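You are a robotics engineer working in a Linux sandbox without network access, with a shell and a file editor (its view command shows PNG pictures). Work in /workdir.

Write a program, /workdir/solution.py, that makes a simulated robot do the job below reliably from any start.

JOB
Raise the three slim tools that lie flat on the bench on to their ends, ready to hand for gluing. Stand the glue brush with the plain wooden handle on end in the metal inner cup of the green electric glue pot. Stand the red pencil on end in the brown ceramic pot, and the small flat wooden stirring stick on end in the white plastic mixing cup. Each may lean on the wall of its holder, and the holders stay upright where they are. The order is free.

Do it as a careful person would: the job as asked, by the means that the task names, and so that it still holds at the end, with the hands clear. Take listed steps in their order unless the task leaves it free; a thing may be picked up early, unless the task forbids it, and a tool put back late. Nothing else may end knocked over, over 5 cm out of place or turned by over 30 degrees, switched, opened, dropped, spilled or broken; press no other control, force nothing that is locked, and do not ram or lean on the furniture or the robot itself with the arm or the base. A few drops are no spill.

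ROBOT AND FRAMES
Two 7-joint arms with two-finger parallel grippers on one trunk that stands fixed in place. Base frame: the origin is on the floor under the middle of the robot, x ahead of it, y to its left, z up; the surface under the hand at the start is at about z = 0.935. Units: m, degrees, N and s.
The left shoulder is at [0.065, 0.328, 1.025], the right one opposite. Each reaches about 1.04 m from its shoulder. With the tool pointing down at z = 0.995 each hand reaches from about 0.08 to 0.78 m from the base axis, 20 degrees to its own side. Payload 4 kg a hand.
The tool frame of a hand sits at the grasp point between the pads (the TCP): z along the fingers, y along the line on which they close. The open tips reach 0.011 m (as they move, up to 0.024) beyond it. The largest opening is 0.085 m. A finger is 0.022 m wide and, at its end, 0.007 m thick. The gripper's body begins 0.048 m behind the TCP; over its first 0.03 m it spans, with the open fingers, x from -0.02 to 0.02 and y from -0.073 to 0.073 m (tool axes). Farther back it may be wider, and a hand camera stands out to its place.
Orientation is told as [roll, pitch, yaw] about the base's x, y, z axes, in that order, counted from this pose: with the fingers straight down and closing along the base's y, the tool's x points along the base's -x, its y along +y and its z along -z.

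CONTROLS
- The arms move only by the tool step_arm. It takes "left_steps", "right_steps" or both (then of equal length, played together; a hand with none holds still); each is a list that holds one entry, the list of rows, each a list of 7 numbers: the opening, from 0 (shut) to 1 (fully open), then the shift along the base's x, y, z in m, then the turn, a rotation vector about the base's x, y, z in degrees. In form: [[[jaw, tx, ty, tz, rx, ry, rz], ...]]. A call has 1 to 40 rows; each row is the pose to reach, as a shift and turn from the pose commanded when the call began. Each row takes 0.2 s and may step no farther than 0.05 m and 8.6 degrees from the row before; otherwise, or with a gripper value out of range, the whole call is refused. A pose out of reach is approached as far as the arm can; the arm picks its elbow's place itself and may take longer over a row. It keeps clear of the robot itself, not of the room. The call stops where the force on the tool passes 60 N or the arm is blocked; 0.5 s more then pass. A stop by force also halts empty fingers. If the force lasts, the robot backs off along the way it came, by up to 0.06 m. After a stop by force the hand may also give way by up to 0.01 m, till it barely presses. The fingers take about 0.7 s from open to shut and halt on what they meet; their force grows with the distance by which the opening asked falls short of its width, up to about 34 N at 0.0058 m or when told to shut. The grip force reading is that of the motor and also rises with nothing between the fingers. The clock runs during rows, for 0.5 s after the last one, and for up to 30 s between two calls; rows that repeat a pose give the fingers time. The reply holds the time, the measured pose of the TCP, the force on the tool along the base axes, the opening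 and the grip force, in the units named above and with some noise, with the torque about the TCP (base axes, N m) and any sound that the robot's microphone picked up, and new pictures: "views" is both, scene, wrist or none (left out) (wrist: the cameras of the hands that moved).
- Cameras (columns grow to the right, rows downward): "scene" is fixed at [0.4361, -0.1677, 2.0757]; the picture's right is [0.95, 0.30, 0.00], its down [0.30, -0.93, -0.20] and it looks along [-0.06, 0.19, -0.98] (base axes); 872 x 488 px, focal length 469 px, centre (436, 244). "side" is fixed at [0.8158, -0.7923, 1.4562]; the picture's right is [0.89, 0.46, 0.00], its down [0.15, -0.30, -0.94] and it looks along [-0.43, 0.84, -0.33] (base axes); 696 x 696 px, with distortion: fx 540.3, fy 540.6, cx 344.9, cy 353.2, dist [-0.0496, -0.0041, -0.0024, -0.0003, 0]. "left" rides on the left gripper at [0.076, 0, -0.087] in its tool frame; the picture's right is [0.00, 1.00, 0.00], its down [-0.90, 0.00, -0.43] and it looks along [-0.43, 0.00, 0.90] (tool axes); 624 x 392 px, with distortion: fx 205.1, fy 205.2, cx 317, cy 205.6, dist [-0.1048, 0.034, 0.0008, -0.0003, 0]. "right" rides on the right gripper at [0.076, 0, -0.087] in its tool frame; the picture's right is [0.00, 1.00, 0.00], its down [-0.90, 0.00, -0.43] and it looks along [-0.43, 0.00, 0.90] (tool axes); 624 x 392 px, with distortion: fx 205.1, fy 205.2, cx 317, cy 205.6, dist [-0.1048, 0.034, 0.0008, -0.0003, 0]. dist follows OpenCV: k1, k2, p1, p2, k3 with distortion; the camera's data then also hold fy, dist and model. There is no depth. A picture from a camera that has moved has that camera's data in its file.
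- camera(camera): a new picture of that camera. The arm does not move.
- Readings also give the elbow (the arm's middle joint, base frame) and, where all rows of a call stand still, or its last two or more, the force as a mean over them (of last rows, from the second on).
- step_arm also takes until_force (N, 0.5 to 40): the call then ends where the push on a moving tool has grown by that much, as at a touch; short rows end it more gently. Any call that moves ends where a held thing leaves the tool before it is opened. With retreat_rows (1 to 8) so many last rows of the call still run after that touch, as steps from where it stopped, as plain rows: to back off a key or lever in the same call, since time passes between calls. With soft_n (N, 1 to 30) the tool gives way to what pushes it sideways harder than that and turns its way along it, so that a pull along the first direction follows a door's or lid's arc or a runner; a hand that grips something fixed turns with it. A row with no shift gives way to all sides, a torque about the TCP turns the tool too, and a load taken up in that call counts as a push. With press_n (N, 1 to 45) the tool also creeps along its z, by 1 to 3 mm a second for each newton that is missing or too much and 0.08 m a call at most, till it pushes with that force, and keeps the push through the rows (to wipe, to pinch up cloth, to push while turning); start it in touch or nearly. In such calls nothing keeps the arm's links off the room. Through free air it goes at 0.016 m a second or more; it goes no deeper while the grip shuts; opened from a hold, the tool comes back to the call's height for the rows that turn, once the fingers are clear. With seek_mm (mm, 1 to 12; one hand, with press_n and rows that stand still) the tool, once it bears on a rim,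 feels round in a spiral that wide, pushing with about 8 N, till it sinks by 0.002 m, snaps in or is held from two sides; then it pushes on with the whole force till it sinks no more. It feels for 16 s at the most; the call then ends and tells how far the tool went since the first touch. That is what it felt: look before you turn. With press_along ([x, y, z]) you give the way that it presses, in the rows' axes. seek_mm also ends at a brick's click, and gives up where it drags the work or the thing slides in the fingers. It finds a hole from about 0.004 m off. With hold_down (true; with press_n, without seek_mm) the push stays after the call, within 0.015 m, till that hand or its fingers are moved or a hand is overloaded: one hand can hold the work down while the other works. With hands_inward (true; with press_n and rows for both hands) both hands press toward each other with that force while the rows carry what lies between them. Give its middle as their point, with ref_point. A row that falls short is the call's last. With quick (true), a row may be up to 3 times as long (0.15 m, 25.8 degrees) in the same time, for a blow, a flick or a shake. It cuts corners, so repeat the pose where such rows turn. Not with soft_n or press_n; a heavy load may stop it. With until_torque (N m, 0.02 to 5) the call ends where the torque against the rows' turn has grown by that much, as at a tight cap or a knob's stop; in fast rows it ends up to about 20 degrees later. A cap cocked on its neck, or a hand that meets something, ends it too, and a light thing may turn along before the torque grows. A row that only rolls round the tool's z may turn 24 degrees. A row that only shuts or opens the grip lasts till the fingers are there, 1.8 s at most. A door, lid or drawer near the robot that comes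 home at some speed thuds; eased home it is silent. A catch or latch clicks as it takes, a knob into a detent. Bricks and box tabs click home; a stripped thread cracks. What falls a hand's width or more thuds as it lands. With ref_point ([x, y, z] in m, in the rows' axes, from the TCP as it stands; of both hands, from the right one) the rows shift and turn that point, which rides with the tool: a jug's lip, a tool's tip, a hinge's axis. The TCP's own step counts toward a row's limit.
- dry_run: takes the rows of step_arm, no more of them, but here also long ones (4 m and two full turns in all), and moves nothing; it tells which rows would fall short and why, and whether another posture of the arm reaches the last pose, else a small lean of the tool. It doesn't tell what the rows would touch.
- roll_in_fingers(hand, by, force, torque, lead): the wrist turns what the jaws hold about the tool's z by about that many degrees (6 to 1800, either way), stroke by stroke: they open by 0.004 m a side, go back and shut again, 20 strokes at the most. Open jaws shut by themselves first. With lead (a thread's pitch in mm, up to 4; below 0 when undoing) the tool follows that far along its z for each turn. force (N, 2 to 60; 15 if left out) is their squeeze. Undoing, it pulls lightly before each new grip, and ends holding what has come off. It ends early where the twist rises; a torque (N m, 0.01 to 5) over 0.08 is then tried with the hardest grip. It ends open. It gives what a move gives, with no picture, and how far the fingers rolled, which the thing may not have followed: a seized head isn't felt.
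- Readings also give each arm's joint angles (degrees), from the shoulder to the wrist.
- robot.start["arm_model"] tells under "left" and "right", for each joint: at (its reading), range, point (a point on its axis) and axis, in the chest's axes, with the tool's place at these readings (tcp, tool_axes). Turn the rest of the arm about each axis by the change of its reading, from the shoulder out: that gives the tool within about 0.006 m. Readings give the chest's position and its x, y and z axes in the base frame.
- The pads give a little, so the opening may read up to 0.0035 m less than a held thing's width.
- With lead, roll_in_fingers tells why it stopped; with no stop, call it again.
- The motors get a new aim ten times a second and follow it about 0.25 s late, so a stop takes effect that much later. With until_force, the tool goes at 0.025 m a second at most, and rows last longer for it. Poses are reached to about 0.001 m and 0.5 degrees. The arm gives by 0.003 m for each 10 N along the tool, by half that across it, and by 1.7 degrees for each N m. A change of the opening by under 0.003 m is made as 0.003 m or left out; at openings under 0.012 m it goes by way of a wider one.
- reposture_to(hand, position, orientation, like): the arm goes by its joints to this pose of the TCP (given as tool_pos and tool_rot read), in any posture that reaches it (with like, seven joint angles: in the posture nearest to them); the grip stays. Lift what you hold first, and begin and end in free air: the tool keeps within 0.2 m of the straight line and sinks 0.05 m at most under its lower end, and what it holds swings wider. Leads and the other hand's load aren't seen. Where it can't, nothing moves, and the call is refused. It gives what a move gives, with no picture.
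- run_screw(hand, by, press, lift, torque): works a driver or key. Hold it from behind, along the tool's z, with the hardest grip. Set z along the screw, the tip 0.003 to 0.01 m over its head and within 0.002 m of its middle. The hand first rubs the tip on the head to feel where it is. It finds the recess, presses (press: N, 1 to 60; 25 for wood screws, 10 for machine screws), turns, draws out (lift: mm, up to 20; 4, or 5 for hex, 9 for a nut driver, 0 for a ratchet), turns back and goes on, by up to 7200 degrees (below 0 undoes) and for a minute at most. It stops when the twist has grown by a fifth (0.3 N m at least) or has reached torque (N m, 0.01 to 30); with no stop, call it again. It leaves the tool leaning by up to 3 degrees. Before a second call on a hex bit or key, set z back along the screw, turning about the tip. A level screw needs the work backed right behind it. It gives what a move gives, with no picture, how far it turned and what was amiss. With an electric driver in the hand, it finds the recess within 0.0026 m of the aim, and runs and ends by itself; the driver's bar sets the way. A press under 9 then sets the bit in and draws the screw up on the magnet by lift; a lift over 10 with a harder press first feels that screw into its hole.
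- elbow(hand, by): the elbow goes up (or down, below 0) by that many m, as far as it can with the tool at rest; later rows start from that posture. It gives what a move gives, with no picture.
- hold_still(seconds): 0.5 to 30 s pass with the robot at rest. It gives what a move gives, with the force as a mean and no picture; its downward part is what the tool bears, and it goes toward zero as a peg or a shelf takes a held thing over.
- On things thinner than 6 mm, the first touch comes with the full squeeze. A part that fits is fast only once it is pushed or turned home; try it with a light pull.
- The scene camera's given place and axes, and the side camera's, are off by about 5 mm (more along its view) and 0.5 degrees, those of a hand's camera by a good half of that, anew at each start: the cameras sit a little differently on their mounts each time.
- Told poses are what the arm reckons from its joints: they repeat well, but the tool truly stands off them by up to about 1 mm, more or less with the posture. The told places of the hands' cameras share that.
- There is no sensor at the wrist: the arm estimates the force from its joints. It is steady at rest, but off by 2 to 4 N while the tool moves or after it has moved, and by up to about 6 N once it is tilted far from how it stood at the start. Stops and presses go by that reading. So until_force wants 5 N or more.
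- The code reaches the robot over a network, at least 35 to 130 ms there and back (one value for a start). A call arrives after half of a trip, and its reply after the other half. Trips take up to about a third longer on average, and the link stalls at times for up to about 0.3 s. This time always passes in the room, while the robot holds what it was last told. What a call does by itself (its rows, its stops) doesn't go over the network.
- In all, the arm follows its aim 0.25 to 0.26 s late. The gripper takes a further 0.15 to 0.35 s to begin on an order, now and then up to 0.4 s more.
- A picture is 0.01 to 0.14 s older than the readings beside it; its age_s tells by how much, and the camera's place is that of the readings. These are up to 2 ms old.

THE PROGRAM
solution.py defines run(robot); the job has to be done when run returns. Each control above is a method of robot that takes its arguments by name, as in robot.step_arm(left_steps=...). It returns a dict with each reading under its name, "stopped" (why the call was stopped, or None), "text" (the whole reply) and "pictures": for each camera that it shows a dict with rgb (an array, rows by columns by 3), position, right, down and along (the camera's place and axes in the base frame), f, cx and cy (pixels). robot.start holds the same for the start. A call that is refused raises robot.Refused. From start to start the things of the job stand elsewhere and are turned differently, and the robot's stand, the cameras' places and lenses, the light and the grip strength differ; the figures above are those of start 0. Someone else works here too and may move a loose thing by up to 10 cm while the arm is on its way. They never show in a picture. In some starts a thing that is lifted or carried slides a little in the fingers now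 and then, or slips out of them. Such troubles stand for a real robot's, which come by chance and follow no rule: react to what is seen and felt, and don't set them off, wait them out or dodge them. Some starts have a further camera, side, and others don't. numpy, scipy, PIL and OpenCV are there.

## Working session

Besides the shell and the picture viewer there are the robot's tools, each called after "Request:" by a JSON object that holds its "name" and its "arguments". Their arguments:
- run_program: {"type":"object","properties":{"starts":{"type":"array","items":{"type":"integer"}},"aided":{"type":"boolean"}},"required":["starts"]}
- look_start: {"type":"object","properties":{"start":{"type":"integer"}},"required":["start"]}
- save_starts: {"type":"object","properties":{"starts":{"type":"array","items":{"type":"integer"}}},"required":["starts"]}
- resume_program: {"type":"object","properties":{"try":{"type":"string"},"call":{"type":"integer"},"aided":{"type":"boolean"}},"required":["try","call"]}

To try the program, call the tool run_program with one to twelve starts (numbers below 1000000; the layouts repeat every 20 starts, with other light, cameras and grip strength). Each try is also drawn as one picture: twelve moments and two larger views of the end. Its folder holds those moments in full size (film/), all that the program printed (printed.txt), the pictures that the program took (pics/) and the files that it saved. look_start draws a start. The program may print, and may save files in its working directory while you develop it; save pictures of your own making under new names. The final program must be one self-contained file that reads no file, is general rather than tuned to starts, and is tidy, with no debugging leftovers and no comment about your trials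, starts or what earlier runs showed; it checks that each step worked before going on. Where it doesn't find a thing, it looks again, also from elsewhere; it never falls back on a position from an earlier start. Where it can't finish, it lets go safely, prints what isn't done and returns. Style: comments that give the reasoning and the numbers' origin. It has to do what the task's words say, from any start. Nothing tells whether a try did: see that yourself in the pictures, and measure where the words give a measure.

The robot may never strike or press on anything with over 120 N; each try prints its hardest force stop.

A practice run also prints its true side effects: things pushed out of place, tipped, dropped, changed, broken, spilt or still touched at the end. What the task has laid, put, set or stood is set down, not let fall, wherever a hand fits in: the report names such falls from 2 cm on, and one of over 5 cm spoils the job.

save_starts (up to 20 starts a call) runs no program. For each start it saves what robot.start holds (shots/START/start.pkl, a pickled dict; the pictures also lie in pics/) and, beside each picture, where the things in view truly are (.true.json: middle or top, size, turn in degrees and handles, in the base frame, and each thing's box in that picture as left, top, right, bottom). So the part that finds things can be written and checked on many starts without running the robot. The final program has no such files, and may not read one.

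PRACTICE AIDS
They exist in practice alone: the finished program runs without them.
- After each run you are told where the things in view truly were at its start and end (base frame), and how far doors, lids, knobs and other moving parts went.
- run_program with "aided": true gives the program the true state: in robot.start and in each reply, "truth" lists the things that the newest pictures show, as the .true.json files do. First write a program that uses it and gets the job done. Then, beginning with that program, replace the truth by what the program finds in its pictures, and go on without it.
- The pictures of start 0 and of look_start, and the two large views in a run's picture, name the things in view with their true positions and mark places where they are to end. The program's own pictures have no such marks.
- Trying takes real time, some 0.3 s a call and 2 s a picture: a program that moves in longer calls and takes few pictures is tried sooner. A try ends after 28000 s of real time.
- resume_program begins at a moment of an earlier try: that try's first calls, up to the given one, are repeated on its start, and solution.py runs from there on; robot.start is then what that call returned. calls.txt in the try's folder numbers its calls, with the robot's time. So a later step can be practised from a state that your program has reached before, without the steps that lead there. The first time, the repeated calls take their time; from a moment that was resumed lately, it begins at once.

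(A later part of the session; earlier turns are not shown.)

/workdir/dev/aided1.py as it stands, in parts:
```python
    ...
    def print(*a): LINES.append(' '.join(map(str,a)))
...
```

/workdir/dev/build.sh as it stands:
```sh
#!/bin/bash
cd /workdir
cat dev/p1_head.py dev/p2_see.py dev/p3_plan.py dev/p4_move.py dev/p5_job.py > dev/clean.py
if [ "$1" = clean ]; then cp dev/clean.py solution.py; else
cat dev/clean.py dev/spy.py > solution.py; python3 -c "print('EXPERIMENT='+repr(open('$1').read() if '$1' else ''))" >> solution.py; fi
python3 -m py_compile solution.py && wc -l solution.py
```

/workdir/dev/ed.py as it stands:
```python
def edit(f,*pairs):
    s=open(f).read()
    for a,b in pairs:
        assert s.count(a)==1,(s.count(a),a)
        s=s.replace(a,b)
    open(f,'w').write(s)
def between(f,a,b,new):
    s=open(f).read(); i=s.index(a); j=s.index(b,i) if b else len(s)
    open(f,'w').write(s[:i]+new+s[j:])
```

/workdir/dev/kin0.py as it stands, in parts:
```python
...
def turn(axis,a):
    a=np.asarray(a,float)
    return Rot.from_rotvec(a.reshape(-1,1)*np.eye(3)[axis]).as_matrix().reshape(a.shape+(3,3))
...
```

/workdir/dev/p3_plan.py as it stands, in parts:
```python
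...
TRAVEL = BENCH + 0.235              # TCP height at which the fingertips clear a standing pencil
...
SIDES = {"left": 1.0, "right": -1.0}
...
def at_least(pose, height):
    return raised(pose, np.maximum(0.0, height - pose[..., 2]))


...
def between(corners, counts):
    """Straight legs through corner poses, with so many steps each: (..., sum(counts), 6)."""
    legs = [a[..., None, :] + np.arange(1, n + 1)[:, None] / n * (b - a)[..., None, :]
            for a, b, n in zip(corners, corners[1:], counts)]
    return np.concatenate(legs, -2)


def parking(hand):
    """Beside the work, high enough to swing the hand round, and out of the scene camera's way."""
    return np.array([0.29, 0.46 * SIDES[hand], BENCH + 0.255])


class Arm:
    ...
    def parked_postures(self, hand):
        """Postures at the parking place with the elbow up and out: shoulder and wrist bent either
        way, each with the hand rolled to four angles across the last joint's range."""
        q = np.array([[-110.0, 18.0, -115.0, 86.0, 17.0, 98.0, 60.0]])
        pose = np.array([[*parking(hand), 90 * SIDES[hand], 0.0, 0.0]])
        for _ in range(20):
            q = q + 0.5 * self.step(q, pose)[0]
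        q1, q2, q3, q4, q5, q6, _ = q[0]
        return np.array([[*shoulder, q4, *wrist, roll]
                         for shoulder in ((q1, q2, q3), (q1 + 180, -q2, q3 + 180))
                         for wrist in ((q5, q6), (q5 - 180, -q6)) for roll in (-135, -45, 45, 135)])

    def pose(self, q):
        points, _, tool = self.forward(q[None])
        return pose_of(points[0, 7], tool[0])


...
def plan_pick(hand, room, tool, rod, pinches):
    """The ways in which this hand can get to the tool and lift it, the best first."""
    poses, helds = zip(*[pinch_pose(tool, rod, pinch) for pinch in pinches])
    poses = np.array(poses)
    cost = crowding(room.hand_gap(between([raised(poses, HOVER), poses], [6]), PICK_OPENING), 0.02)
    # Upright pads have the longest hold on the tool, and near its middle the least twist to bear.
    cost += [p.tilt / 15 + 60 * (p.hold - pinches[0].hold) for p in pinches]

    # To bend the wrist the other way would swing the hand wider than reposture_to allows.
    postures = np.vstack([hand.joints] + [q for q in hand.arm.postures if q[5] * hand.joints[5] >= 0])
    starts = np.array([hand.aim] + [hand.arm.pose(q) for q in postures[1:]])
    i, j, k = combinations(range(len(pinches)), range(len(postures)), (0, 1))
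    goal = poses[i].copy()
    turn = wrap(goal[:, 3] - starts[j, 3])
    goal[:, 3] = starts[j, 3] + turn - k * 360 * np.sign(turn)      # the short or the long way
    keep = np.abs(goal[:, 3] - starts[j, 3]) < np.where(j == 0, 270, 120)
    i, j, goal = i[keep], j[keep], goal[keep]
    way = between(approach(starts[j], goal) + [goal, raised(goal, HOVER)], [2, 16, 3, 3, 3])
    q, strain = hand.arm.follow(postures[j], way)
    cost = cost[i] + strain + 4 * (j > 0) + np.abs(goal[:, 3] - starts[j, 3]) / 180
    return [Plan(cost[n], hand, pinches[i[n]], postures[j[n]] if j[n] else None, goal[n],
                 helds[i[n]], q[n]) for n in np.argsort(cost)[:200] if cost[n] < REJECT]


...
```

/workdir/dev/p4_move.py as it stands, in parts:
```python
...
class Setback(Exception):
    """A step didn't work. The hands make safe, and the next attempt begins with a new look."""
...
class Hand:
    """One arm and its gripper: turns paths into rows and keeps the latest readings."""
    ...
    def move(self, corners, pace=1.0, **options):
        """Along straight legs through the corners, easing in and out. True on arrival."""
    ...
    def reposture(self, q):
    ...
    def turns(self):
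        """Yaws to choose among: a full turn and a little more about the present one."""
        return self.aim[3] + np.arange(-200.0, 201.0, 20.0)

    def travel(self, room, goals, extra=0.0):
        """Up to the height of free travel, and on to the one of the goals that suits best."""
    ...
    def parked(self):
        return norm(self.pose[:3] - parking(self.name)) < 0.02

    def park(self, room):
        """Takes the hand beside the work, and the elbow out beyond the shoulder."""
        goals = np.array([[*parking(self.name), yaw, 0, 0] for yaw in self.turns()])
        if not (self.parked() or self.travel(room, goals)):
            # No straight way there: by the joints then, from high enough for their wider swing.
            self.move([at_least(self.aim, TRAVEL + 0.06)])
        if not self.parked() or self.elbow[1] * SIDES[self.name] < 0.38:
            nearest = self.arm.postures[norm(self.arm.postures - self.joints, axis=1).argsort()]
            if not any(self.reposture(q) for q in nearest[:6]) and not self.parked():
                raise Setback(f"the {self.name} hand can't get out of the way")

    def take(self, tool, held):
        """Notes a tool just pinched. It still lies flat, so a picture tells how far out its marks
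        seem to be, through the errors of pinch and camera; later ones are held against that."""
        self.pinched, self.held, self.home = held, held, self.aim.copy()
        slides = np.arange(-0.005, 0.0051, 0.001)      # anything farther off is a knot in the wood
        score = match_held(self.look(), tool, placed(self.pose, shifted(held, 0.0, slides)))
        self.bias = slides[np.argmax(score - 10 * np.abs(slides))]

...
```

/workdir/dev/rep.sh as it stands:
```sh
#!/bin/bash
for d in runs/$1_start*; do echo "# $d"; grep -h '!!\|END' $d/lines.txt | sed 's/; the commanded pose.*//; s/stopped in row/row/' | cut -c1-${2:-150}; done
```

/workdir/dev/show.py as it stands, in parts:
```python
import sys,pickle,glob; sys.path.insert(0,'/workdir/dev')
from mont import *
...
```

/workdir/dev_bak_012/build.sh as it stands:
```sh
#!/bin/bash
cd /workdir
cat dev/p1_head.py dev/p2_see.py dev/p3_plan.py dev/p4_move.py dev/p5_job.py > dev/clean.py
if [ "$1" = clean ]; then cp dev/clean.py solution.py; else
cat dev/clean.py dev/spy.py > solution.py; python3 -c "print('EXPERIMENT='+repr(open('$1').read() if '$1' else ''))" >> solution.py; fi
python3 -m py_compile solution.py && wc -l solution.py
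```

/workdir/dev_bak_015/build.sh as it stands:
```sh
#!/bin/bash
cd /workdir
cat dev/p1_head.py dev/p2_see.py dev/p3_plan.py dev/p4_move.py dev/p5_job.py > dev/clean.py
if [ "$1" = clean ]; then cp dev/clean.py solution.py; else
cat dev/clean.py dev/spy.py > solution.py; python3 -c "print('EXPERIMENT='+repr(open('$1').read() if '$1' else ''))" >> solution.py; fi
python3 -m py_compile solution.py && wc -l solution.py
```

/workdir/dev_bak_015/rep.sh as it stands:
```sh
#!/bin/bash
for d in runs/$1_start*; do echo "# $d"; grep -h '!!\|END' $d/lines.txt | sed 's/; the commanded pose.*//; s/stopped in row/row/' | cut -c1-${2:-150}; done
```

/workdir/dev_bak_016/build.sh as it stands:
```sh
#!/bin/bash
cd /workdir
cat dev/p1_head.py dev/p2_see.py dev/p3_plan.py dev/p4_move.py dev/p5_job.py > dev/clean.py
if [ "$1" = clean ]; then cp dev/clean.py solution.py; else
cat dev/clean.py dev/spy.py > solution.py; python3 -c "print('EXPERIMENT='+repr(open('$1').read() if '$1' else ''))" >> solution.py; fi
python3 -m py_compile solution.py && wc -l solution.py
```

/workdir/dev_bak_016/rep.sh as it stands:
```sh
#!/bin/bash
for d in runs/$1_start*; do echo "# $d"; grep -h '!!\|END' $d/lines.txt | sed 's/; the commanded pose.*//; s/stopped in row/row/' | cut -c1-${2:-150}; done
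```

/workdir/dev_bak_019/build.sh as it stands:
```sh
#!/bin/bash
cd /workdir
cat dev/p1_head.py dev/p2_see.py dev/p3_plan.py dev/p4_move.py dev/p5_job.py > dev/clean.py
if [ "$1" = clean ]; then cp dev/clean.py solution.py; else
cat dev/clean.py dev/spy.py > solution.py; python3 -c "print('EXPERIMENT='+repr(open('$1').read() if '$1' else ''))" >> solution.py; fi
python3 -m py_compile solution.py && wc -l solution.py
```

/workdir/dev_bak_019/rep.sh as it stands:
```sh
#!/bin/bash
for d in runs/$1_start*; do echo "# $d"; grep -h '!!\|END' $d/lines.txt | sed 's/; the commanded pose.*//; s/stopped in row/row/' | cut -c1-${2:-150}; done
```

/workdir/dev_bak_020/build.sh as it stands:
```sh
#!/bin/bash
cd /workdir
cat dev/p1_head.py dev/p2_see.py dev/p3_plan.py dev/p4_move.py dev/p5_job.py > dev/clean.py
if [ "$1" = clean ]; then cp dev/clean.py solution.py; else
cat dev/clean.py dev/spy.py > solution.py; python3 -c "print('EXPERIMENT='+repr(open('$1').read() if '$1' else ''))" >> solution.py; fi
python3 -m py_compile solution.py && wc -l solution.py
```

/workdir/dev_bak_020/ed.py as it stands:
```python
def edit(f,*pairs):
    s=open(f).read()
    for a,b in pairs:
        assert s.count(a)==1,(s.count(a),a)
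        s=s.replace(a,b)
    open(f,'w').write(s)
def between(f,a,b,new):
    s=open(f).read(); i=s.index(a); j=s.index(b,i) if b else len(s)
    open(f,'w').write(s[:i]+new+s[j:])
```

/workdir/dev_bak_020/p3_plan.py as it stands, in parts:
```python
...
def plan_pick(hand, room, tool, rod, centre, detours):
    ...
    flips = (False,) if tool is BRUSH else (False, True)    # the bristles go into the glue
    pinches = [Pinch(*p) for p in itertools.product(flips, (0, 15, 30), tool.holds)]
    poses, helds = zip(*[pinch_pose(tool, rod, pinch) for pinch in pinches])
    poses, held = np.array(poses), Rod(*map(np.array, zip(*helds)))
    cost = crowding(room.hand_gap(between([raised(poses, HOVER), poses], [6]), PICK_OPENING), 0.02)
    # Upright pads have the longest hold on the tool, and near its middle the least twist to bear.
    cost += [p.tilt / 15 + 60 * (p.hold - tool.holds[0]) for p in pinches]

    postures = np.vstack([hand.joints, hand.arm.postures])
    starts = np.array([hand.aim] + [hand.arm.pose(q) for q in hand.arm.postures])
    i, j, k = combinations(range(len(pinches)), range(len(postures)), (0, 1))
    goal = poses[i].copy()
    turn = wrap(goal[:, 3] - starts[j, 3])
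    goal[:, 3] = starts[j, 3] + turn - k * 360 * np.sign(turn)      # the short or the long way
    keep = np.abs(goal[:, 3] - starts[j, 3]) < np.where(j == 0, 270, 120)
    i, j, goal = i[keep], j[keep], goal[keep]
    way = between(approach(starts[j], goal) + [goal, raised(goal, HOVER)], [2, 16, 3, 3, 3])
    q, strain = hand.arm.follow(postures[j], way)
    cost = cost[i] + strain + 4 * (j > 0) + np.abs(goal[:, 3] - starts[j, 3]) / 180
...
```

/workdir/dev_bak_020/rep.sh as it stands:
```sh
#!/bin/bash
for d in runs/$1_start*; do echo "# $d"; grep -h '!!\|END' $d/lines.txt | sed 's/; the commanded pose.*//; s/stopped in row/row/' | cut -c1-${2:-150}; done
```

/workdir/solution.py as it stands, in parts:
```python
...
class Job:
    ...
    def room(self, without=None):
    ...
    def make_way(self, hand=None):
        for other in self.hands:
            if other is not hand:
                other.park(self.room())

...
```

```bash
cd /workdir; cat > /tmp/e.py <<'E'
import sys; sys.path.insert(0,'/workdir/dev')
from ed import *
edit('dev/p3_plan.py',('''    # To bend the wrist the other way would swing the hand wider than reposture_to allows.
    postures = np.vstack([hand.joints] + [q for q in hand.arm.postures if q[5] * hand.joints[5] >= 0])
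    starts = np.array([hand.aim] + [hand.arm.pose(q) for q in postures[1:]])
''','''    postures = np.vstack([hand.joints, hand.arm.postures])
    starts = np.array([hand.aim] + [hand.arm.pose(q) for q in hand.arm.postures])
'''),('''        """Postures at the parking place with the elbow up and out: shoulder and wrist bent either
        way, each with the hand rolled to four angles across the last joint's range."""
''','''        """Postures at the parking place with the elbow up and out: the shoulder bent either way,
        and the hand rolled to four angles across the last joint's range."""
'''),('''        q1, q2, q3, q4, q5, q6, _ = q[0]
        return np.array([[*shoulder, q4, *wrist, roll]
                         for shoulder in ((q1, q2, q3), (q1 + 180, -q2, q3 + 180))
                         for wrist in ((q5, q6), (q5 - 180, -q6)) for roll in (-135, -45, 45, 135)])
''','''        q1, q2, q3, *rest, _ = q[0]
        return np.array([[*shoulder, *rest, roll] for roll in (-135, -45, 45, 135)
                         for shoulder in ((q1, q2, q3), (q1 + 180, -q2, q3 + 180))])
'''))
between('dev/p4_move.py','        if not self.parked() or self.elbow','    def take(','''        if self.parked() and self.elbow[1] * SIDES[self.name] > 0.38 and self.joints[5] > 0:
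            return
        # With its wrist bent backward the arm has little room left. The robot finds a way out of
        # that only from some postures, so it is taken through them in turn.
        postures = self.arm.postures
        for backward in postures * [1, 1, 1, 1, 1, -1, 1] - [0, 0, 0, 0, 180, 0, 0]:
            if any(map(self.reposture, postures[norm(postures - self.joints, axis=1).argsort()])):
                return
            if self.joints[5] < 0:
                self.reposture(backward)
        if not self.parked():
            raise Setback(f"the {self.name} hand can't get out of the way")

''')
E
python /tmp/e.py; bash dev/build.sh clean; sed -n '/def park(/,/def take/p' dev/p4_move.py; cat >> solution.py <<'E'

def run(robot):
    J=Job(robot); J.make_way(); rng=np.random.default_rng(1)
    r0=Hand.reposture; L=[]
    def rp(s,q): ok=r0(s,q); L.append(int(ok)); return ok
    Hand.reposture=rp
    for h in J.hands:
        P=h.arm.postures; B=P*[1,1,1,1,1,-1,1]-[0,0,0,0,180,0,0]
        for k in range(0,8):
            for n in range(12):
                if any(map(h.reposture,B[rng.permutation(8)])): break
                h.reposture(P[rng.integers(8)])
            h.reposture(B[k]); q=h.joints.copy(); L.clear(); t=robot.hold_still(seconds=.5)['clock']
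            h.park(J.room())
            print(h.name,k,q.round().tolist(),'->',h.joints.round().tolist(),len(L),sum(L),round(robot.hold_still(seconds=.5)['clock']-t))
E
```

```text
1310 solution.py
    def park(self, room):
        """Takes the hand beside the work, and the elbow out beyond the shoulder."""
        goals = np.array([[*parking(self.name), yaw, 0, 0] for yaw in self.turns()])
        if not (self.parked() or self.travel(room, goals)):
            # No straight way there: by the joints then, from high enough for their wider swing.
            self.move([at_least(self.aim, TRAVEL + 0.06)])
        if self.parked() and self.elbow[1] * SIDES[self.name] > 0.38 and self.joints[5] > 0:
            return
        # With its wrist bent backward the arm has little room left. The robot finds a way out of
        # that only from some postures, so it is taken through them in turn.
        postures = self.arm.postures
        for backward in postures * [1, 1, 1, 1, 1, -1, 1] - [0, 0, 0, 0, 180, 0, 0]:
            if any(map(self.reposture, postures[norm(postures - self.joints, axis=1).argsort()])):
                return
            if self.joints[5] < 0:
                self.reposture(backward)
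        if not self.parked():
            raise Setback(f"the {self.name} hand can't get out of the way")

    def take(self, tool, held):
```

Request:
{"name": "run_program", "arguments": {"starts": [22], "aided": true}}

```text
start 22: the program ran to its end; ended at 908 s after 346 calls; force stops 0; side effects: none; picture: runs/024_start22/film.png
truly, at the start (base frame, m): glue brush middle [0.25, 0.283, 0.943], turned -90.0 degrees; glue pot liner middle [0.675, 0.2, 1.056], turned -90.0 degrees; stirring stick middle [0.224, 0.119, 0.938], turned 107.0 degrees; mixing cup middle [0.353, 0.192, 0.978], turned 165.0 degrees; pencil middle [0.278, -0.037, 0.939], turned -1.0 degrees; brush jar middle [0.353, 0.04, 0.977], turned -96.0 degrees; white keytop middle [0.55, -0.355, 0.956], turned -90.0 degrees; white keytop middle [0.55, -0.32, 0.956], turned -90.0 degrees; white keytop middle [0.55, -0.285, 0.956], turned -90.0 degrees; white keytop middle [0.55, -0.39, 0.956], turned -90.0 degrees; white keytop middle [0.55, -0.25, 0.956], turned -90.0 degrees; white keytop middle [0.55, -0.425, 0.956], turned -90.0 degrees; kitchen scale tare button middle [0.484, 0.475, 0.954], slid to -0.0 (shut 0.0, open 0.002); keytop rack middle [0.547, -0.39, 0.95], turned -90.0 degrees; white keytop middle [0.55, -0.46, 0.956], turned -90.0 degrees; white keytop middle [0.55, -0.495, 0.956], turned -90.0 degrees
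truly, at the end (base frame, m): glue brush middle [0.25, 0.283, 0.943], turned -90.0 degrees; glue pot liner middle [0.675, 0.2, 1.056], turned -90.0 degrees; stirring stick middle [0.224, 0.119, 0.938], turned 107.0 degrees; mixing cup middle [0.353, 0.192, 0.978], turned 165.0 degrees; pencil middle [0.278, -0.037, 0.939], turned -1.0 degrees; brush jar middle [0.353, 0.04, 0.977], turned -96.0 degrees; kitchen scale tare button middle [0.484, 0.475, 0.954], slid to -0.0 (shut 0.0, open 0.002); white keytop middle [0.55, -0.46, 0.956], turned -90.0 degrees; white keytop middle [0.55, -0.495, 0.956], turned -90.0 degrees; white keytop middle [0.55, -0.425, 0.956], turned -90.0 degrees; white keytop middle [0.55, -0.53, 0.956], turned -90.0 degrees; white keytop middle [0.55, -0.39, 0.956], turned -90.0 degrees; white keytop middle [0.55, -0.355, 0.956], turned -90.0 degrees; white keytop middle [0.55, -0.32, 0.956], turned -90.0 degrees; keytop rack middle [0.547, -0.39, 0.95], turned -90.0 degrees; white keytop middle [0.55, -0.285, 0.956], turned -90.0 degrees
truly, parts that move: kitchen scale tare button slides from 0 (shut) to 2 (open) mm: -0 at the start, -0 to -0 on the way, -0 at the end
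left 0 [-106.0, 27.0, -118.0, 84.0, -156.0, -108.0, -133.0] -> [76.0, -28.0, 61.0, 84.0, 26.0, 108.0, 135.0] 8 1 19
left 1 [72.0, -25.0, 62.0, 84.0, -157.0, -106.0, -131.0] -> [70.0, -24.0, 62.0, 85.0, 22.0, 106.0, -130.0] 1 1 14
left 2 [-104.0, 28.0, -119.0, 84.0, -154.0, -108.0, -46.0] -> [70.0, -24.0, 62.0, 85.0, 22.0, 106.0, -130.0] 6 1 18
left 3 [73.0, -26.0, 62.0, 85.0, -156.0, -107.0, -43.0] -> [70.0, -24.0, 62.0, 84.0, 22.0, 106.0, -130.0] 2 1 16
left 4 [-102.0, 30.0, -120.0, 84.0, -153.0, -109.0, 42.0] -> [75.0, -28.0, 61.0, 84.0, 25.0, 108.0, 135.0] 7 1 16
left 5 [75.0, -28.0, 61.0, 84.0, -155.0, -108.0, 46.0] -> [72.0, -26.0, 62.0, 85.0, 24.0, 106.0, -42.0] 32 4 52
left 6 [-101.0, 30.0, -120.0, 84.0, -152.0, -110.0, 131.0] -> [-104.0, 28.0, -119.0, 84.0, 26.0, 109.0, 44.0] 2 1 15
left 7 [76.0, -29.0, 60.0, 84.0, -154.0, -109.0, 133.0] -> [-107.0, 26.0, -118.0, 84.0, 24.0, 107.0, -132.0] 10 2 30
right 0 [-106.0, 27.0, -118.0, 84.0, -156.0, -108.0, -133.0] -> [74.0, -27.0, 62.0, 84.0, 24.0, 107.0, 47.0] 7 1 21
right 1 [72.0, -25.0, 62.0, 84.0, -157.0, -106.0, -131.0] -> [74.0, -27.0, 62.0, 84.0, 25.0, 108.0, 46.0] 3 1 22
right 2 [-105.0, 28.0, -119.0, 84.0, -154.0, -108.0, -45.0] -> [-107.0, 26.0, -118.0, 85.0, 24.0, 107.0, -132.0] 10 2 20
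right 3 [73.0, -26.0, 61.0, 85.0, -156.0, -107.0, -42.0] -> [76.0, -28.0, 61.0, 84.0, 26.0, 108.0, 135.0] 40 5 56
right 4 [-103.0, 29.0, -120.0, 84.0, -153.0, -109.0, 43.0] -> [75.0, -28.0, 60.0, 85.0, 26.0, 108.0, 134.0] 7 1 20
right 5 [75.0, -28.0, 61.0, 84.0, -155.0, -108.0, 45.0] -> [70.0, -24.0, 62.0, 85.0, 22.0, 106.0, -130.0] 13 2 32
right 6 [-101.0, 31.0, -121.0, 85.0, -152.0, -110.0, 130.0] -> [-107.0, 26.0, -118.0, 84.0, 24.0, 107.0, -132.0] 10 2 30
right 7 [77.0, -29.0, 60.0, 84.0, -153.0, -109.0, 133.0] -> [74.0, -27.0, 62.0, 84.0, 24.0, 107.0, 47.0] 2 1 16
```

```bash
cd /workdir; cat runs/024_start22/printed.txt
```

```text
left 0 [-106.0, 27.0, -118.0, 84.0, -156.0, -108.0, -133.0] -> [76.0, -28.0, 61.0, 84.0, 26.0, 108.0, 135.0] 8 1 19
left 1 [72.0, -25.0, 62.0, 84.0, -157.0, -106.0, -131.0] -> [70.0, -24.0, 62.0, 85.0, 22.0, 106.0, -130.0] 1 1 14
left 2 [-104.0, 28.0, -119.0, 84.0, -154.0, -108.0, -46.0] -> [70.0, -24.0, 62.0, 85.0, 22.0, 106.0, -130.0] 6 1 18
left 3 [73.0, -26.0, 62.0, 85.0, -156.0, -107.0, -43.0] -> [70.0, -24.0, 62.0, 84.0, 22.0, 106.0, -130.0] 2 1 16
left 4 [-102.0, 30.0, -120.0, 84.0, -153.0, -109.0, 42.0] -> [75.0, -28.0, 61.0, 84.0, 25.0, 108.0, 135.0] 7 1 16
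left 5 [75.0, -28.0, 61.0, 84.0, -155.0, -108.0, 46.0] -> [72.0, -26.0, 62.0, 85.0, 24.0, 106.0, -42.0] 32 4 52
left 6 [-101.0, 30.0, -120.0, 84.0, -152.0, -110.0, 131.0] -> [-104.0, 28.0, -119.0, 84.0, 26.0, 109.0, 44.0] 2 1 15
left 7 [76.0, -29.0, 60.0, 84.0, -154.0, -109.0, 133.0] -> [-107.0, 26.0, -118.0, 84.0, 24.0, 107.0, -132.0] 10 2 30
right 0 [-106.0, 27.0, -118.0, 84.0, -156.0, -108.0, -133.0] -> [74.0, -27.0, 62.0, 84.0, 24.0, 107.0, 47.0] 7 1 21
right 1 [72.0, -25.0, 62.0, 84.0, -157.0, -106.0, -131.0] -> [74.0, -27.0, 62.0, 84.0, 25.0, 108.0, 46.0] 3 1 22
right 2 [-105.0, 28.0, -119.0, 84.0, -154.0, -108.0, -45.0] -> [-107.0, 26.0, -118.0, 85.0, 24.0, 107.0, -132.0] 10 2 20
right 3 [73.0, -26.0, 61.0, 85.0, -156.0, -107.0, -42.0] -> [76.0, -28.0, 61.0, 84.0, 26.0, 108.0, 135.0] 40 5 56
right 4 [-103.0, 29.0, -120.0, 84.0, -153.0, -109.0, 43.0] -> [75.0, -28.0, 60.0, 85.0, 26.0, 108.0, 134.0] 7 1 20
right 5 [75.0, -28.0, 61.0, 84.0, -155.0, -108.0, 45.0] -> [70.0, -24.0, 62.0, 85.0, 22.0, 106.0, -130.0] 13 2 32
right 6 [-101.0, 31.0, -121.0, 85.0, -152.0, -110.0, 130.0] -> [-107.0, 26.0, -118.0, 84.0, 24.0, 107.0, -132.0] 10 2 30
right 7 [77.0, -29.0, 60.0, 84.0, -153.0, -109.0, 133.0] -> [74.0, -27.0, 62.0, 84.0, 24.0, 107.0, 47.0] 2 1 16
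```

```bash
cd /workdir; for r in 017_start38 018_start50 015_start26; do echo "# $r"; grep -v '   match' runs/$r/lines.txt | grep -B7 -A6 -- '-154.0, -108' | cut -c1-210; done; grep -n '^ *\(2[5-9]\|3[0-9]\) ' runs/018_start50/calls.txt | head -20
```

```text
# 017_start38
  56.8  fetched
  63.5    gauge 8 stand/bring/bring slant 30 (from 30) foot moved 0 bias -1 err [ 4. -0.  0.]  
  65.6    gauge 10 stand slant 30 (from 30) foot moved 0 bias -1 err [ 5. -0.  1.]  
  76.2  stood None
  76.2    standing 13 glue brush 1.00 two -1.00 true 13 [0.987, 1.187]
  79.2    standing 14 glue brush 1.00 two 1.00 true 13 [0.987, 1.187]
  79.2 == stirring stick
  86.2  reposture survey/make_way left [-105.0, 28.0, -119.0, 85.0, -154.0, -108.0, -45.0]
  86.2 !!REFUSED reposture_to fetch/hover it found no way there; nothing moved
  86.2 !!REFUSED reposture_to fetch/hover it found no way there; nothing moved
  94.6  plan stirring stick right (True, 30, 0.034) [52.0, 5.0, -19.0, 107.0, 26.0, 47.0, -52.0] [('left', 56, np.float64(13.5)), ('right', 27, np.float64(15.2))]
 105.3    gauge 18 fetch/pinch slant 30 (from 30) foot moved 0 bias 2 err [ 3. -1.  1.]  
 105.3 !!X tilt stirring stick 30.0 by 18 slide 0.0
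 114.9 !!TOOL SHIFT stirring stick [0.332, 0.086, 0.938] [0.374, 0.086, 0.938] -148.0 -147.0
# 018_start50
  55.1  fetched
  61.0    gauge 8 stand/bring slant 15 (from 15) foot moved 0 bias -4 err [0. 0. 1.]  
  63.9    gauge 10 stand slant 15 (from 15) foot moved 0 bias -4 err [ 0.  0. -0.]  
  75.0  stood None
  75.0    standing 13 glue brush 1.00 two -1.00 true 10 [0.988, 1.188]
  79.6    standing 14 glue brush 1.00 two 1.00 true 10 [0.988, 1.188]
  79.6 == stirring stick
  85.4  reposture survey/make_way left [-105.0, 28.0, -119.0, 84.0, -154.0, -108.0, -45.0]
  94.3  plan stirring stick right (True, 30, 0.034) [-81.0, 3.0, -146.0, 114.0, 14.0, 40.0, -23.0] [('left', 36, np.float64(15.1)), ('right', 35, np.float64(14.6))]
 105.2    gauge 18 fetch/pinch slant 30 (from 30) foot moved 0 bias -8 err [3. 0. 2.]  
 108.0    gauge 19 fetch/lift slant 30 (from 30) foot moved 12 bias -8 err [13.  0.  8.] !!GAUGE !!SAG
 109.5  fetched
 115.5    gauge 20 stand/bring slant 30 (from 30) foot moved 12 bias -8 err [14.  0.  8.] !!GAUGE 
 117.7    gauge 22 stand slant 30 (from 30) foot moved 12 bias -8 err [14.  0.  8.] !!GAUGE 
# 015_start26
  58.5    inhand stand [66.6  0.4 37.8] nominal [68.8  0.  37.6] op 0.011 tilt 8
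  58.5    inhand stand/glimpse/scene [66.6  0.4 37.8] nominal [68.8  0.  37.6] op 0.011 tilt 8
  65.8    inhand stand/glimpse/scene [66.4  0.6 38.1] nominal [68.8  0.  37.6] op 0.011 tilt 8
  69.8  stood None
  69.8    standing 12 glue brush 1.00 two -1.00 true 8 [0.988, 1.189]
  74.4    standing 13 glue brush 1.00 two 1.00 true 8 [0.988, 1.189]
  74.4 == stirring stick
  83.6  reposture survey/make_way left [75.0, -28.0, 61.0, 84.0, -154.0, -108.0, -45.0]
  98.0  plan stirring stick right (True, 30, 0.034) [-20.0, 43.0, -104.0, 105.0, 46.0, 59.0, -11.0] [('left', 21, np.float64(18.5)), ('right', 34, np.float64(15.1))]
 108.0    inhand fetch [29.5  1.5 44. ] nominal [27.9 -0.  43.6] op 0.0122 tilt 0
 110.4  lifted [0. 0.]
 110.4  fetched
 117.3    inhand stand/bring [29.2 -0.3 44.8] nominal [27.9 -0.  43.6] op 0.0122 tilt 75
 117.3    inhand stand/glimpse/scene [29.3  0.6 44.7] nominal [27.9 -0.  43.6] op 0.0122 tilt 75
25:25 61.2 s camera
26:26 61.4 s camera
27:27 63.9 s step_arm
28:28 64.1 s camera
29:29 64.2 s camera
30:30 70.8 s step_arm
31:31 70.9 s camera
32:32 73.2 s step_arm
33:33 75.0 s step_arm
34:34 75.2 s camera
35:35 79.6 s step_arm
36:36 79.8 s camera
37:37 81.2 s step_arm
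38:38 85.4 s reposture_to
39:39 85.5 s camera
```

```bash
cd /workdir; cat > /tmp/e.py <<'E'
import sys; sys.path.insert(0,'/workdir/dev')
from ed import *
between('dev/p4_move.py','    def park(self, room):','    def take(','''    def park(self, room):
        """Takes the hand beside the work, and the elbow out beyond the shoulder."""
        def to_nearest(postures):
            return any(map(self.reposture, sorted(postures, key=lambda q: norm(q - self.joints))))

        usual = self.arm.postures
        backward = usual * [1, 1, 1, 1, 1, -1, 1] - [0, 0, 0, 0, 180, 0, 0]     # of the wrist
        goals = np.array([[*parking(self.name), yaw, 0, 0] for yaw in self.turns()])
        if not (self.parked() or self.travel(room, goals)):
            # No straight way there: by the joints then, from high enough for their wider swing.
            self.move([at_least(self.aim, TRAVEL + 0.06)])
            if not to_nearest([*usual, *backward]):
                raise Setback(f"the {self.name} hand can't get out of the way")
        # With its wrist bent backward the arm has little room left. The robot finds a way out of
        # that only from some postures, so it is taken through them in turn.
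        for posture in backward:
            if self.joints[5] > 0 or to_nearest(usual):
                break
            self.reposture(posture)
        if self.elbow[1] * SIDES[self.name] < 0.38:
            to_nearest(usual)

''')
E
python /tmp/e.py; bash dev/build.sh; sed -n '/def plans/,/def still_there/p' dev/p5_job.py
```

```text
1405 solution.py
    def plans(self, tool):
        """The plans for the tool as it lies, the best first."""
        def picks(aside):
            return [plan_pick(hand, room, tool, rod, pinches_of(tool, aside)) for hand in self.hands]

        def cost(plan):         # what has been tried before makes way for something different
            traits = (plan.hand, *plan.pinch[:3])
            return plan.cost + sum(a == b for old in tried for a, b in zip(traits, old))

        room, rod = self.room(tool), rod_at(tool, self.places[tool])
        tried, centre = self.tried[tool], self.places[tool.holder]
        for detours in ([0.02 * UP], DETOURS):      # bent ways take far longer to go through
            plans = [plan for some in picks(False)
                     for plan in with_carry(some, room, tool, centre, detours)]
            if any(plan.cost < REJECT / 3 for plan in plans):
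                return sorted(plans, key=cost)
        # Laying it aside first beats a tight plan, but less so each time that it hasn't helped.
        toll = 0.45 * REJECT * (1 + sum(aside for *_, aside in tried))
        plans += [plan._replace(cost=plan.cost + toll) for some in picks(True) for plan in some]
        return sorted(plans, key=cost)

    def hover(self, tool):
        """Brings a hand over the tool by the best plan that it can carry through."""
        refused = []
        for plan in self.plans(tool):
            hand, posture = plan.hand, plan.posture
            if (hand, str(posture)) in refused:
                continue
            self.make_way(hand)
            if posture is not None:
                hand.park(self.room(tool))
                refused += [(hand, str(None)), (hand, str(posture))]
                if not hand.reposture(posture):
                    continue
            self.tried[tool].append((hand, *plan.pinch))
            hand.jaw = FULL
            hand.go(approach(hand.aim, plan.pose)[1:])
            return hand, plan.pinch
        raise Setback("no hand can reach it")

    def fetch(self, tool):
        """Pinches the tool and lifts it. Returns the hand."""
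        def aim():
            pose, held = pinch_pose(tool, rod_at(tool, self.places[tool]), pinch)
            way = between([raised(pose, HOVER), pose], [6])
            return with_yaw_near(pose, hand.aim), held, self.room(tool).hand_gap(way, PICK_OPENING)

        def look():
            if tool not in self.scan(hand.look(), self.places[tool][:2]) and not self.locate(tool):
                raise Setback("it isn't found")

        for _ in range(5):
            hand, pinch = self.hover(tool)
            planned = aim()[2]
            look()
            pose, held, gap = aim()
            if (norm(pose[:3] + HOVER * UP - hand.aim[:3]) > 0.035
                    or abs(pose[3] - hand.aim[3]) > 10 or gap < min(planned - 0.002, 0.008)):
                self.tried[tool].pop()
                continue        # things lie otherwise than the plan had them

            hand.jaw = PICK_OPENING
            hand.go([raised(pose, HOVER)])
            hand.go([raised(pose, 0.02)], 0.5, until_force=8)
            if self.still_there(hand, tool):
                pose, held, _ = aim()
                if self.pinch(hand, tool, pose, held):
                    if pinch.aside and tool is BRUSH:   # best with its bristles toward the pot
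                        hand.home[3] = 0.0 if pinch.flip else 180.0
                    if pinch.aside:
                        raise Setback("it is hemmed in, and is first laid down where there is room")
                    self.lift(hand, tool)
                    return hand
            hand.go([raised(pose, HOVER)], 0.6)
            hand.grip(FULL)
            look()
        raise Setback("it can't be gripped")

    def still_there(self, hand, tool):
```

Request:
{"name": "run_program", "arguments": {"starts": [101,38,50], "aided": true}}

```text
start 101: the program ran to its end; ended at 180 s after 96 calls; force stops 0; side effects: none; picture: runs/025_start101/film.png
truly, at the start (base frame, m): glue brush middle [0.3, 0.233, 0.943], turned -90.0 degrees; glue pot liner middle [0.725, 0.15, 1.056], turned -90.0 degrees; stirring stick middle [0.339, -0.058, 0.938], turned -154.0 degrees; mixing cup middle [0.266, 0.103, 0.978], turned 83.0 degrees; pencil middle [0.262, -0.362, 0.939], turned 68.0 degrees; brush jar middle [0.28, -0.206, 0.977], turned -3.0 degrees; kitchen scale tare button middle [0.534, 0.425, 0.954], slid to -0.0 (shut 0.0, open 0.002); white keytop middle [0.6, -0.335, 0.956], turned -90.0 degrees; white keytop middle [0.6, -0.37, 0.956], turned -90.0 degrees; white keytop middle [0.6, -0.3, 0.956], turned -90.0 degrees; white keytop middle [0.6, -0.405, 0.956], turned -90.0 degrees; white keytop middle [0.6, -0.44, 0.956], turned -90.0 degrees; white keytop middle [0.6, -0.475, 0.956], turned -90.0 degrees; keytop rack middle [0.597, -0.44, 0.95], turned -90.0 degrees; white keytop middle [0.6, -0.51, 0.956], turned -90.0 degrees; white keytop middle [0.6, -0.545, 0.956], turned -90.0 degrees
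truly, at the end (base frame, m): glue brush middle [0.692, 0.177, 1.089], turned 58.0 degrees; glue pot liner middle [0.724, 0.15, 1.056], turned -92.0 degrees; stirring stick middle [0.287, 0.08, 1.019], turned -53.0 degrees; mixing cup middle [0.266, 0.103, 0.978], turned 83.0 degrees; pencil middle [0.277, -0.228, 1.024], turned -101.0 degrees; brush jar middle [0.28, -0.206, 0.977], turned -3.0 degrees; kitchen scale tare button middle [0.534, 0.425, 0.954], slid to -0.0 (shut 0.0, open 0.002); white keytop middle [0.6, -0.475, 0.956], turned -90.0 degrees; white keytop middle [0.6, -0.44, 0.956], turned -90.0 degrees; white keytop middle [0.6, -0.51, 0.956], turned -90.0 degrees; white keytop middle [0.6, -0.405, 0.956], turned -90.0 degrees; white keytop middle [0.6, -0.545, 0.956], turned -90.0 degrees; white keytop middle [0.6, -0.37, 0.956], turned -90.0 degrees; polishing rag middle [0.362, 0.745, 0.938], its own corners [[0.251, 0.832, 0.938], [0.278, 0.635, 0.941], [0.473, 0.661, 0.939], [0.449, 0.855, 0.938]], 100% lying open; white keytop middle [0.6, -0.58, 0.956], turned -90.0 degrees; white keytop middle [0.6, -0.335, 0.956], turned -90.0 degrees
truly, parts that move: kitchen scale tare button slides from 0 (shut) to 2 (open) mm: -0 at the start, -0 to -0 on the way, -0 at the end; dial turns from 0 (shut) to 355 (open) degrees: 0 at the start, 0 to 0 on the way, 0 at the end; glue pot switch turns from -14 (shut) to 14 (open) degrees: -14 at the start, -14 to -14 on the way, -14 at the end; liner thermometer needle turns from 0 (shut) to 270 (open) degrees: 0 at the start, 0 to 0 on the way, 0 at the end; jacket thermometer needle turns from 0 (shut) to 270 (open) degrees: 0 at the start, 0 to 0 on the way, 0 at the end

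start 38: the program ran to its end; ended at 305 s after 153 calls; force stops 0; side effects: none; picture: runs/025_start38/film.png
truly, at the start (base frame, m): glue brush middle [0.35, 0.183, 0.943], turned -90.0 degrees; glue pot liner middle [0.775, 0.1, 1.056], turned -90.0 degrees; stirring stick middle [0.333, 0.085, 0.938], turned -148.0 degrees; mixing cup middle [0.483, -0.051, 0.978], turned 179.0 degrees; pencil middle [0.403, -0.159, 0.939], turned -162.0 degrees; brush jar middle [0.463, -0.306, 0.977], turned -88.0 degrees; kitchen scale tare button middle [0.584, 0.375, 0.954], slid to -0.0 (shut 0.0, open 0.002); white keytop middle [0.65, -0.35, 0.956], turned -90.0 degrees; white keytop middle [0.65, -0.385, 0.956], turned -90.0 degrees; white keytop middle [0.65, -0.42, 0.956], turned -90.0 degrees; white keytop middle [0.65, -0.455, 0.956], turned -90.0 degrees; white keytop middle [0.65, -0.49, 0.956], turned -90.0 degrees; white keytop middle [0.65, -0.525, 0.956], turned -90.0 degrees; kitchen scale middle [0.67, 0.43, 0.944], turned -90.0 degrees; keytop rack middle [0.647, -0.49, 0.95], turned -90.0 degrees; key lead middle [0.682, -0.262, 0.944], turned -90.0 degrees
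truly, at the end (base frame, m): glue brush middle [0.744, 0.128, 1.089], turned 42.0 degrees; glue pot liner middle [0.775, 0.1, 1.056], turned -90.0 degrees; stirring stick middle [0.47, -0.021, 1.018], turned 114.0 degrees; mixing cup middle [0.482, -0.05, 0.978], turned 178.0 degrees; pencil middle [0.478, -0.294, 1.016], turned 32.0 degrees; brush jar middle [0.463, -0.306, 0.977], turned -88.0 degrees; polishing rag middle [0.412, 0.695, 0.938], its own corners [[0.301, 0.782, 0.938], [0.328, 0.585, 0.941], [0.523, 0.611, 0.939], [0.499, 0.805, 0.938]], 100% lying open; kitchen scale tare button middle [0.584, 0.375, 0.954], slid to -0.0 (shut 0.0, open 0.002); white keytop middle [0.65, -0.455, 0.956], turned -90.0 degrees; white keytop middle [0.65, -0.49, 0.956], turned -90.0 degrees; white keytop middle [0.65, -0.42, 0.956], turned -90.0 degrees; white keytop middle [0.65, -0.525, 0.956], turned -90.0 degrees; white keytop middle [0.65, -0.385, 0.956], turned -90.0 degrees; white keytop middle [0.65, -0.56, 0.956], turned -90.0 degrees; white keytop middle [0.65, -0.35, 0.956], turned -90.0 degrees; sanding block middle [0.6, 0.63, 0.95], turned -10.0 degrees
truly, parts that move: kitchen scale tare button slides from 0 (shut) to 2 (open) mm: -0 at the start, -0 to -0 on the way, -0 at the end; dial turns from 0 (shut) to 355 (open) degrees: 0 at the start, 0 to 0 on the way, 0 at the end; glue pot switch turns from -14 (shut) to 14 (open) degrees: -14 at the start, -14 to -14 on the way, -14 at the end; jacket thermometer needle turns from 0 (shut) to 270 (open) degrees: 0 at the start, 0 to 0 on the way, 0 at the end; liner thermometer needle turns from 0 (shut) to 270 (open) degrees: 0 at the start, 0 to 0 on the way, 0 at the end

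start 50: the program ran to its end; ended at 218 s after 105 calls; force stops 0; side effects: none; picture: runs/025_start50/film.png
truly, at the start (base frame, m): glue brush middle [0.3, 0.233, 0.943], turned -90.0 degrees; glue pot liner middle [0.725, 0.15, 1.056], turned -90.0 degrees; stirring stick middle [0.296, 0.071, 0.938], turned 49.0 degrees; mixing cup middle [0.414, 0.141, 0.978], turned -102.0 degrees; pencil middle [0.346, -0.062, 0.939], turned -13.0 degrees; brush jar middle [0.402, -0.216, 0.977], turned 176.0 degrees; kitchen scale tare button middle [0.534, 0.425, 0.954], slid to -0.0 (shut 0.0, open 0.002); white keytop middle [0.6, -0.335, 0.956], turned -90.0 degrees; white keytop middle [0.6, -0.37, 0.956], turned -90.0 degrees; white keytop middle [0.6, -0.3, 0.956], turned -90.0 degrees; white keytop middle [0.6, -0.405, 0.956], turned -90.0 degrees; white keytop middle [0.6, -0.44, 0.956], turned -90.0 degrees; white keytop middle [0.6, -0.475, 0.956], turned -90.0 degrees; keytop rack middle [0.597, -0.44, 0.95], turned -90.0 degrees; white keytop middle [0.6, -0.51, 0.956], turned -90.0 degrees; white keytop middle [0.6, -0.545, 0.956], turned -90.0 degrees
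truly, at the end (base frame, m): glue brush middle [0.693, 0.177, 1.088], turned 49.0 degrees; glue pot liner middle [0.725, 0.15, 1.056], turned -90.0 degrees; stirring stick middle [0.402, 0.17, 1.019], turned -71.0 degrees; mixing cup middle [0.414, 0.141, 0.978], turned -102.0 degrees; pencil middle [0.394, -0.195, 1.024], turned -64.0 degrees; brush jar middle [0.402, -0.216, 0.977], turned 176.0 degrees; kitchen scale tare button middle [0.534, 0.425, 0.954], slid to -0.0 (shut 0.0, open 0.002); white keytop middle [0.6, -0.475, 0.956], turned -90.0 degrees; white keytop middle [0.6, -0.44, 0.956], turned -90.0 degrees; white keytop middle [0.6, -0.51, 0.956], turned -90.0 degrees; white keytop middle [0.6, -0.405, 0.956], turned -90.0 degrees; white keytop middle [0.6, -0.545, 0.956], turned -90.0 degrees; white keytop middle [0.6, -0.37, 0.956], turned -90.0 degrees; polishing rag middle [0.362, 0.745, 0.938], its own corners [[0.251, 0.832, 0.938], [0.278, 0.635, 0.941], [0.473, 0.661, 0.939], [0.449, 0.855, 0.938]], 100% lying open; white keytop middle [0.6, -0.58, 0.956], turned -90.0 degrees; white keytop middle [0.6, -0.335, 0.956], turned -90.0 degrees
truly, parts that move: kitchen scale tare button slides from 0 (shut) to 2 (open) mm: -0 at the start, -0 to -0 on the way, -0 at the end; glue pot switch turns from -14 (shut) to 14 (open) degrees: -14 at the start, -14 to -14 on the way, -14 at the end; ink pad lid turns from 0 (shut) to 165 (open) degrees: -0 at the start, -0 to -0 on the way, -0 at the end; dial turns from 0 (shut) to 355 (open) degrees: 0 at the start, 0 to 0 on the way, 0 at the end; liner thermometer needle turns from 0 (shut) to 270 (open) degrees: 0 at the start, 0 to 0 on the way, 0 at the end; jacket thermometer needle turns from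 0 (shut) to 270 (open) degrees: 0 at the start, 0 to 0 on the way, 0 at the end
```

```bash
cd /workdir; bash dev/rep.sh 025 170 | grep -v 'changed by as much'; grep -h ' plan \|reposture' runs/025_start101/lines.txt | cut -c1-170
```

```text
# runs/025_start101
 177.3 END cpu 18 [('glue brush', 7), ('stirring stick', 99), ('pencil', 98)]
# runs/025_start38
  47.0 !!TOOL SHIFT glue brush [0.35, 0.183, 0.943] [0.417, 0.195, 0.943] -90.0 -90.0
  75.7    gauge 11 stand/bring slant 21 (from 15) foot moved 16 bias -1 err [ 5. -1.  2.]  !!SAG
  79.7    gauge 14 stand slant 24 (from 15) foot moved 25 bias -1 err [ 5. -1.  2.]  !!SAG
 172.7 !!STOP fetch/lift row 5 (right hand): the held thing left the tool
 172.7 !!PRINT Setback with the pencil: the right hand didn't arrive (row 5 (right hand): the held thing left the tool
 209.4 !!STOP stand/bring row 8 (right hand): the held thing left the tool
 209.4 !!PRINT Setback with the pencil: the right hand didn't arrive (row 8 (right hand): the held thing left the tool
 301.4 END cpu 29 [('glue brush', 7), ('stirring stick', 100), ('pencil', 76)]
# runs/025_start50
 157.4 !!TOOL SHIFT pencil [0.346, -0.062, 0.939] [0.354, 0.027, 0.939] -13.0 -11.0
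 214.8 END cpu 22 [('glue brush', 12), ('stirring stick', 98), ('pencil', 89)]
   5.6  reposture survey/make_way left [-105.0, 28.0, -119.0, 85.0, 26.0, 108.0, -135.0]
  28.0  reposture survey/locate/look_at/make_way left [-105.0, 28.0, -119.0, 85.0, 26.0, 108.0, -135.0]
  38.5  plan glue brush left (False, 15, 0.04, False) [-63.0, 36.0, -138.0, 120.0, 38.0, 85.0, -82.0] [('left', 29, np.float64(4.0)), ('right', 16, np.float64(8.5))]
  87.1  plan stirring stick right (True, 15, 0.06, False) [35.0, -6.0, -17.0, 111.0, 6.0, 61.0, -28.0] [('left', 72, np.float64(2.4)), ('right', 56, np.float64(0.4))]
 129.4  reposture survey/make_way right [75.0, -28.0, 61.0, 84.0, 26.0, 108.0, -45.0]
 136.0  plan pencil right (False, 15, 0.032, False) [42.0, -4.0, 22.0, 110.0, 13.0, 85.0, -135.0] [('left', 10, np.float64(50.8)), ('right', 89, np.float64(1.9))]
 175.4  reposture review/make_way right [75.0, -28.0, 61.0, 84.0, 26.0, 108.0, -135.0]
```

```bash
cd /workdir; head -32 runs/020_start101/calls.txt | tr '\n' ';'; bash dev/build.sh clean
```

```text
1 2.1 s step_arm;2 5.6 s reposture_to;3 9.8 s step_arm;4 9.8 s camera;5 16.6 s step_arm;6 16.7 s camera;7 20.4 s step_arm;8 20.4 s camera;9 22.0 s step_arm;10 27.8 s reposture_to;11 29.8 s step_arm;12 29.9 s camera;13 33.0 s step_arm;14 38.1 s step_arm;15 38.2 s camera;16 40.2 s step_arm;17 44.0 s step_arm;18 44.0 s camera;19 45.9 s step_arm;20 48.3 s step_arm;21 48.4 s camera;22 50.0 s step_arm;23 51.2 s step_arm;24 57.5 s step_arm;25 57.6 s camera;26 63.6 s step_arm;27 63.7 s camera;28 65.2 s step_arm;29 66.3 s step_arm;30 69.5 s step_arm;31 69.6 s camera;32 75.9 s step_arm;1313 solution.py
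```

Request:
{"name": "resume_program", "arguments": {"try": "020_start101", "call": 25}}

```text
start 101: the program ran to its end; ended at 314 s after 128 calls; force stops 0; side effects: none; picture: runs/026_start101/film.png
truly, at the start (base frame, m): glue brush middle [0.3, 0.233, 0.943], turned -90.0 degrees; glue pot liner middle [0.725, 0.15, 1.056], turned -90.0 degrees; stirring stick middle [0.339, -0.058, 0.938], turned -154.0 degrees; mixing cup middle [0.266, 0.103, 0.978], turned 83.0 degrees; pencil middle [0.262, -0.362, 0.939], turned 68.0 degrees; brush jar middle [0.28, -0.206, 0.977], turned -3.0 degrees; kitchen scale tare button middle [0.534, 0.425, 0.954], slid to -0.0 (shut 0.0, open 0.002); white keytop middle [0.6, -0.335, 0.956], turned -90.0 degrees; white keytop middle [0.6, -0.37, 0.956], turned -90.0 degrees; white keytop middle [0.6, -0.3, 0.956], turned -90.0 degrees; white keytop middle [0.6, -0.405, 0.956], turned -90.0 degrees; white keytop middle [0.6, -0.44, 0.956], turned -90.0 degrees; white keytop middle [0.6, -0.475, 0.956], turned -90.0 degrees; keytop rack middle [0.597, -0.44, 0.95], turned -90.0 degrees; white keytop middle [0.6, -0.51, 0.956], turned -90.0 degrees; white keytop middle [0.6, -0.545, 0.956], turned -90.0 degrees
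truly, at the end (base frame, m): glue brush middle [0.684, 0.136, 1.088], turned 137.0 degrees; glue pot liner middle [0.723, 0.151, 1.056], turned -88.0 degrees; stirring stick middle [0.283, 0.077, 1.019], turned -55.0 degrees; mixing cup middle [0.266, 0.103, 0.978], turned 83.0 degrees; pencil middle [0.277, -0.228, 1.024], turned -103.0 degrees; brush jar middle [0.28, -0.206, 0.977], turned -3.0 degrees; kitchen scale tare button middle [0.534, 0.425, 0.954], slid to -0.0 (shut 0.0, open 0.002); white keytop middle [0.6, -0.475, 0.956], turned -90.0 degrees; white keytop middle [0.6, -0.44, 0.956], turned -90.0 degrees; white keytop middle [0.6, -0.51, 0.956], turned -90.0 degrees; white keytop middle [0.6, -0.405, 0.956], turned -90.0 degrees; white keytop middle [0.6, -0.545, 0.956], turned -90.0 degrees; white keytop middle [0.6, -0.37, 0.956], turned -90.0 degrees; polishing rag middle [0.362, 0.745, 0.938], its own corners [[0.251, 0.832, 0.938], [0.278, 0.635, 0.941], [0.473, 0.661, 0.939], [0.449, 0.855, 0.938]], 100% lying open; white keytop middle [0.6, -0.58, 0.956], turned -90.0 degrees; white keytop middle [0.6, -0.335, 0.956], turned -90.0 degrees
truly, parts that move: kitchen scale tare button slides from 0 (shut) to 2 (open) mm: -0 at the start, -0 to -0 on the way, -0 at the end; dial turns from 0 (shut) to 355 (open) degrees: 0 at the start, 0 to 0 on the way, 0 at the end; glue pot switch turns from -14 (shut) to 14 (open) degrees: -14 at the start, -14 to -14 on the way, -14 at the end; ink pad lid turns from 0 (shut) to 165 (open) degrees: -0 at the start, -0 to -0 on the way, -0 at the end; jacket thermometer needle turns from 0 (shut) to 270 (open) degrees: 0 at the start, 0 to 0 on the way, 0 at the end
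Setback with the glue brush: it is hemmed in, and is first laid down where there is room.
Setback with the stirring stick: the right hand didn't arrive (stopped in row 8 (right hand): the held thing left the tool; the commanded pose is now the measured one).
```

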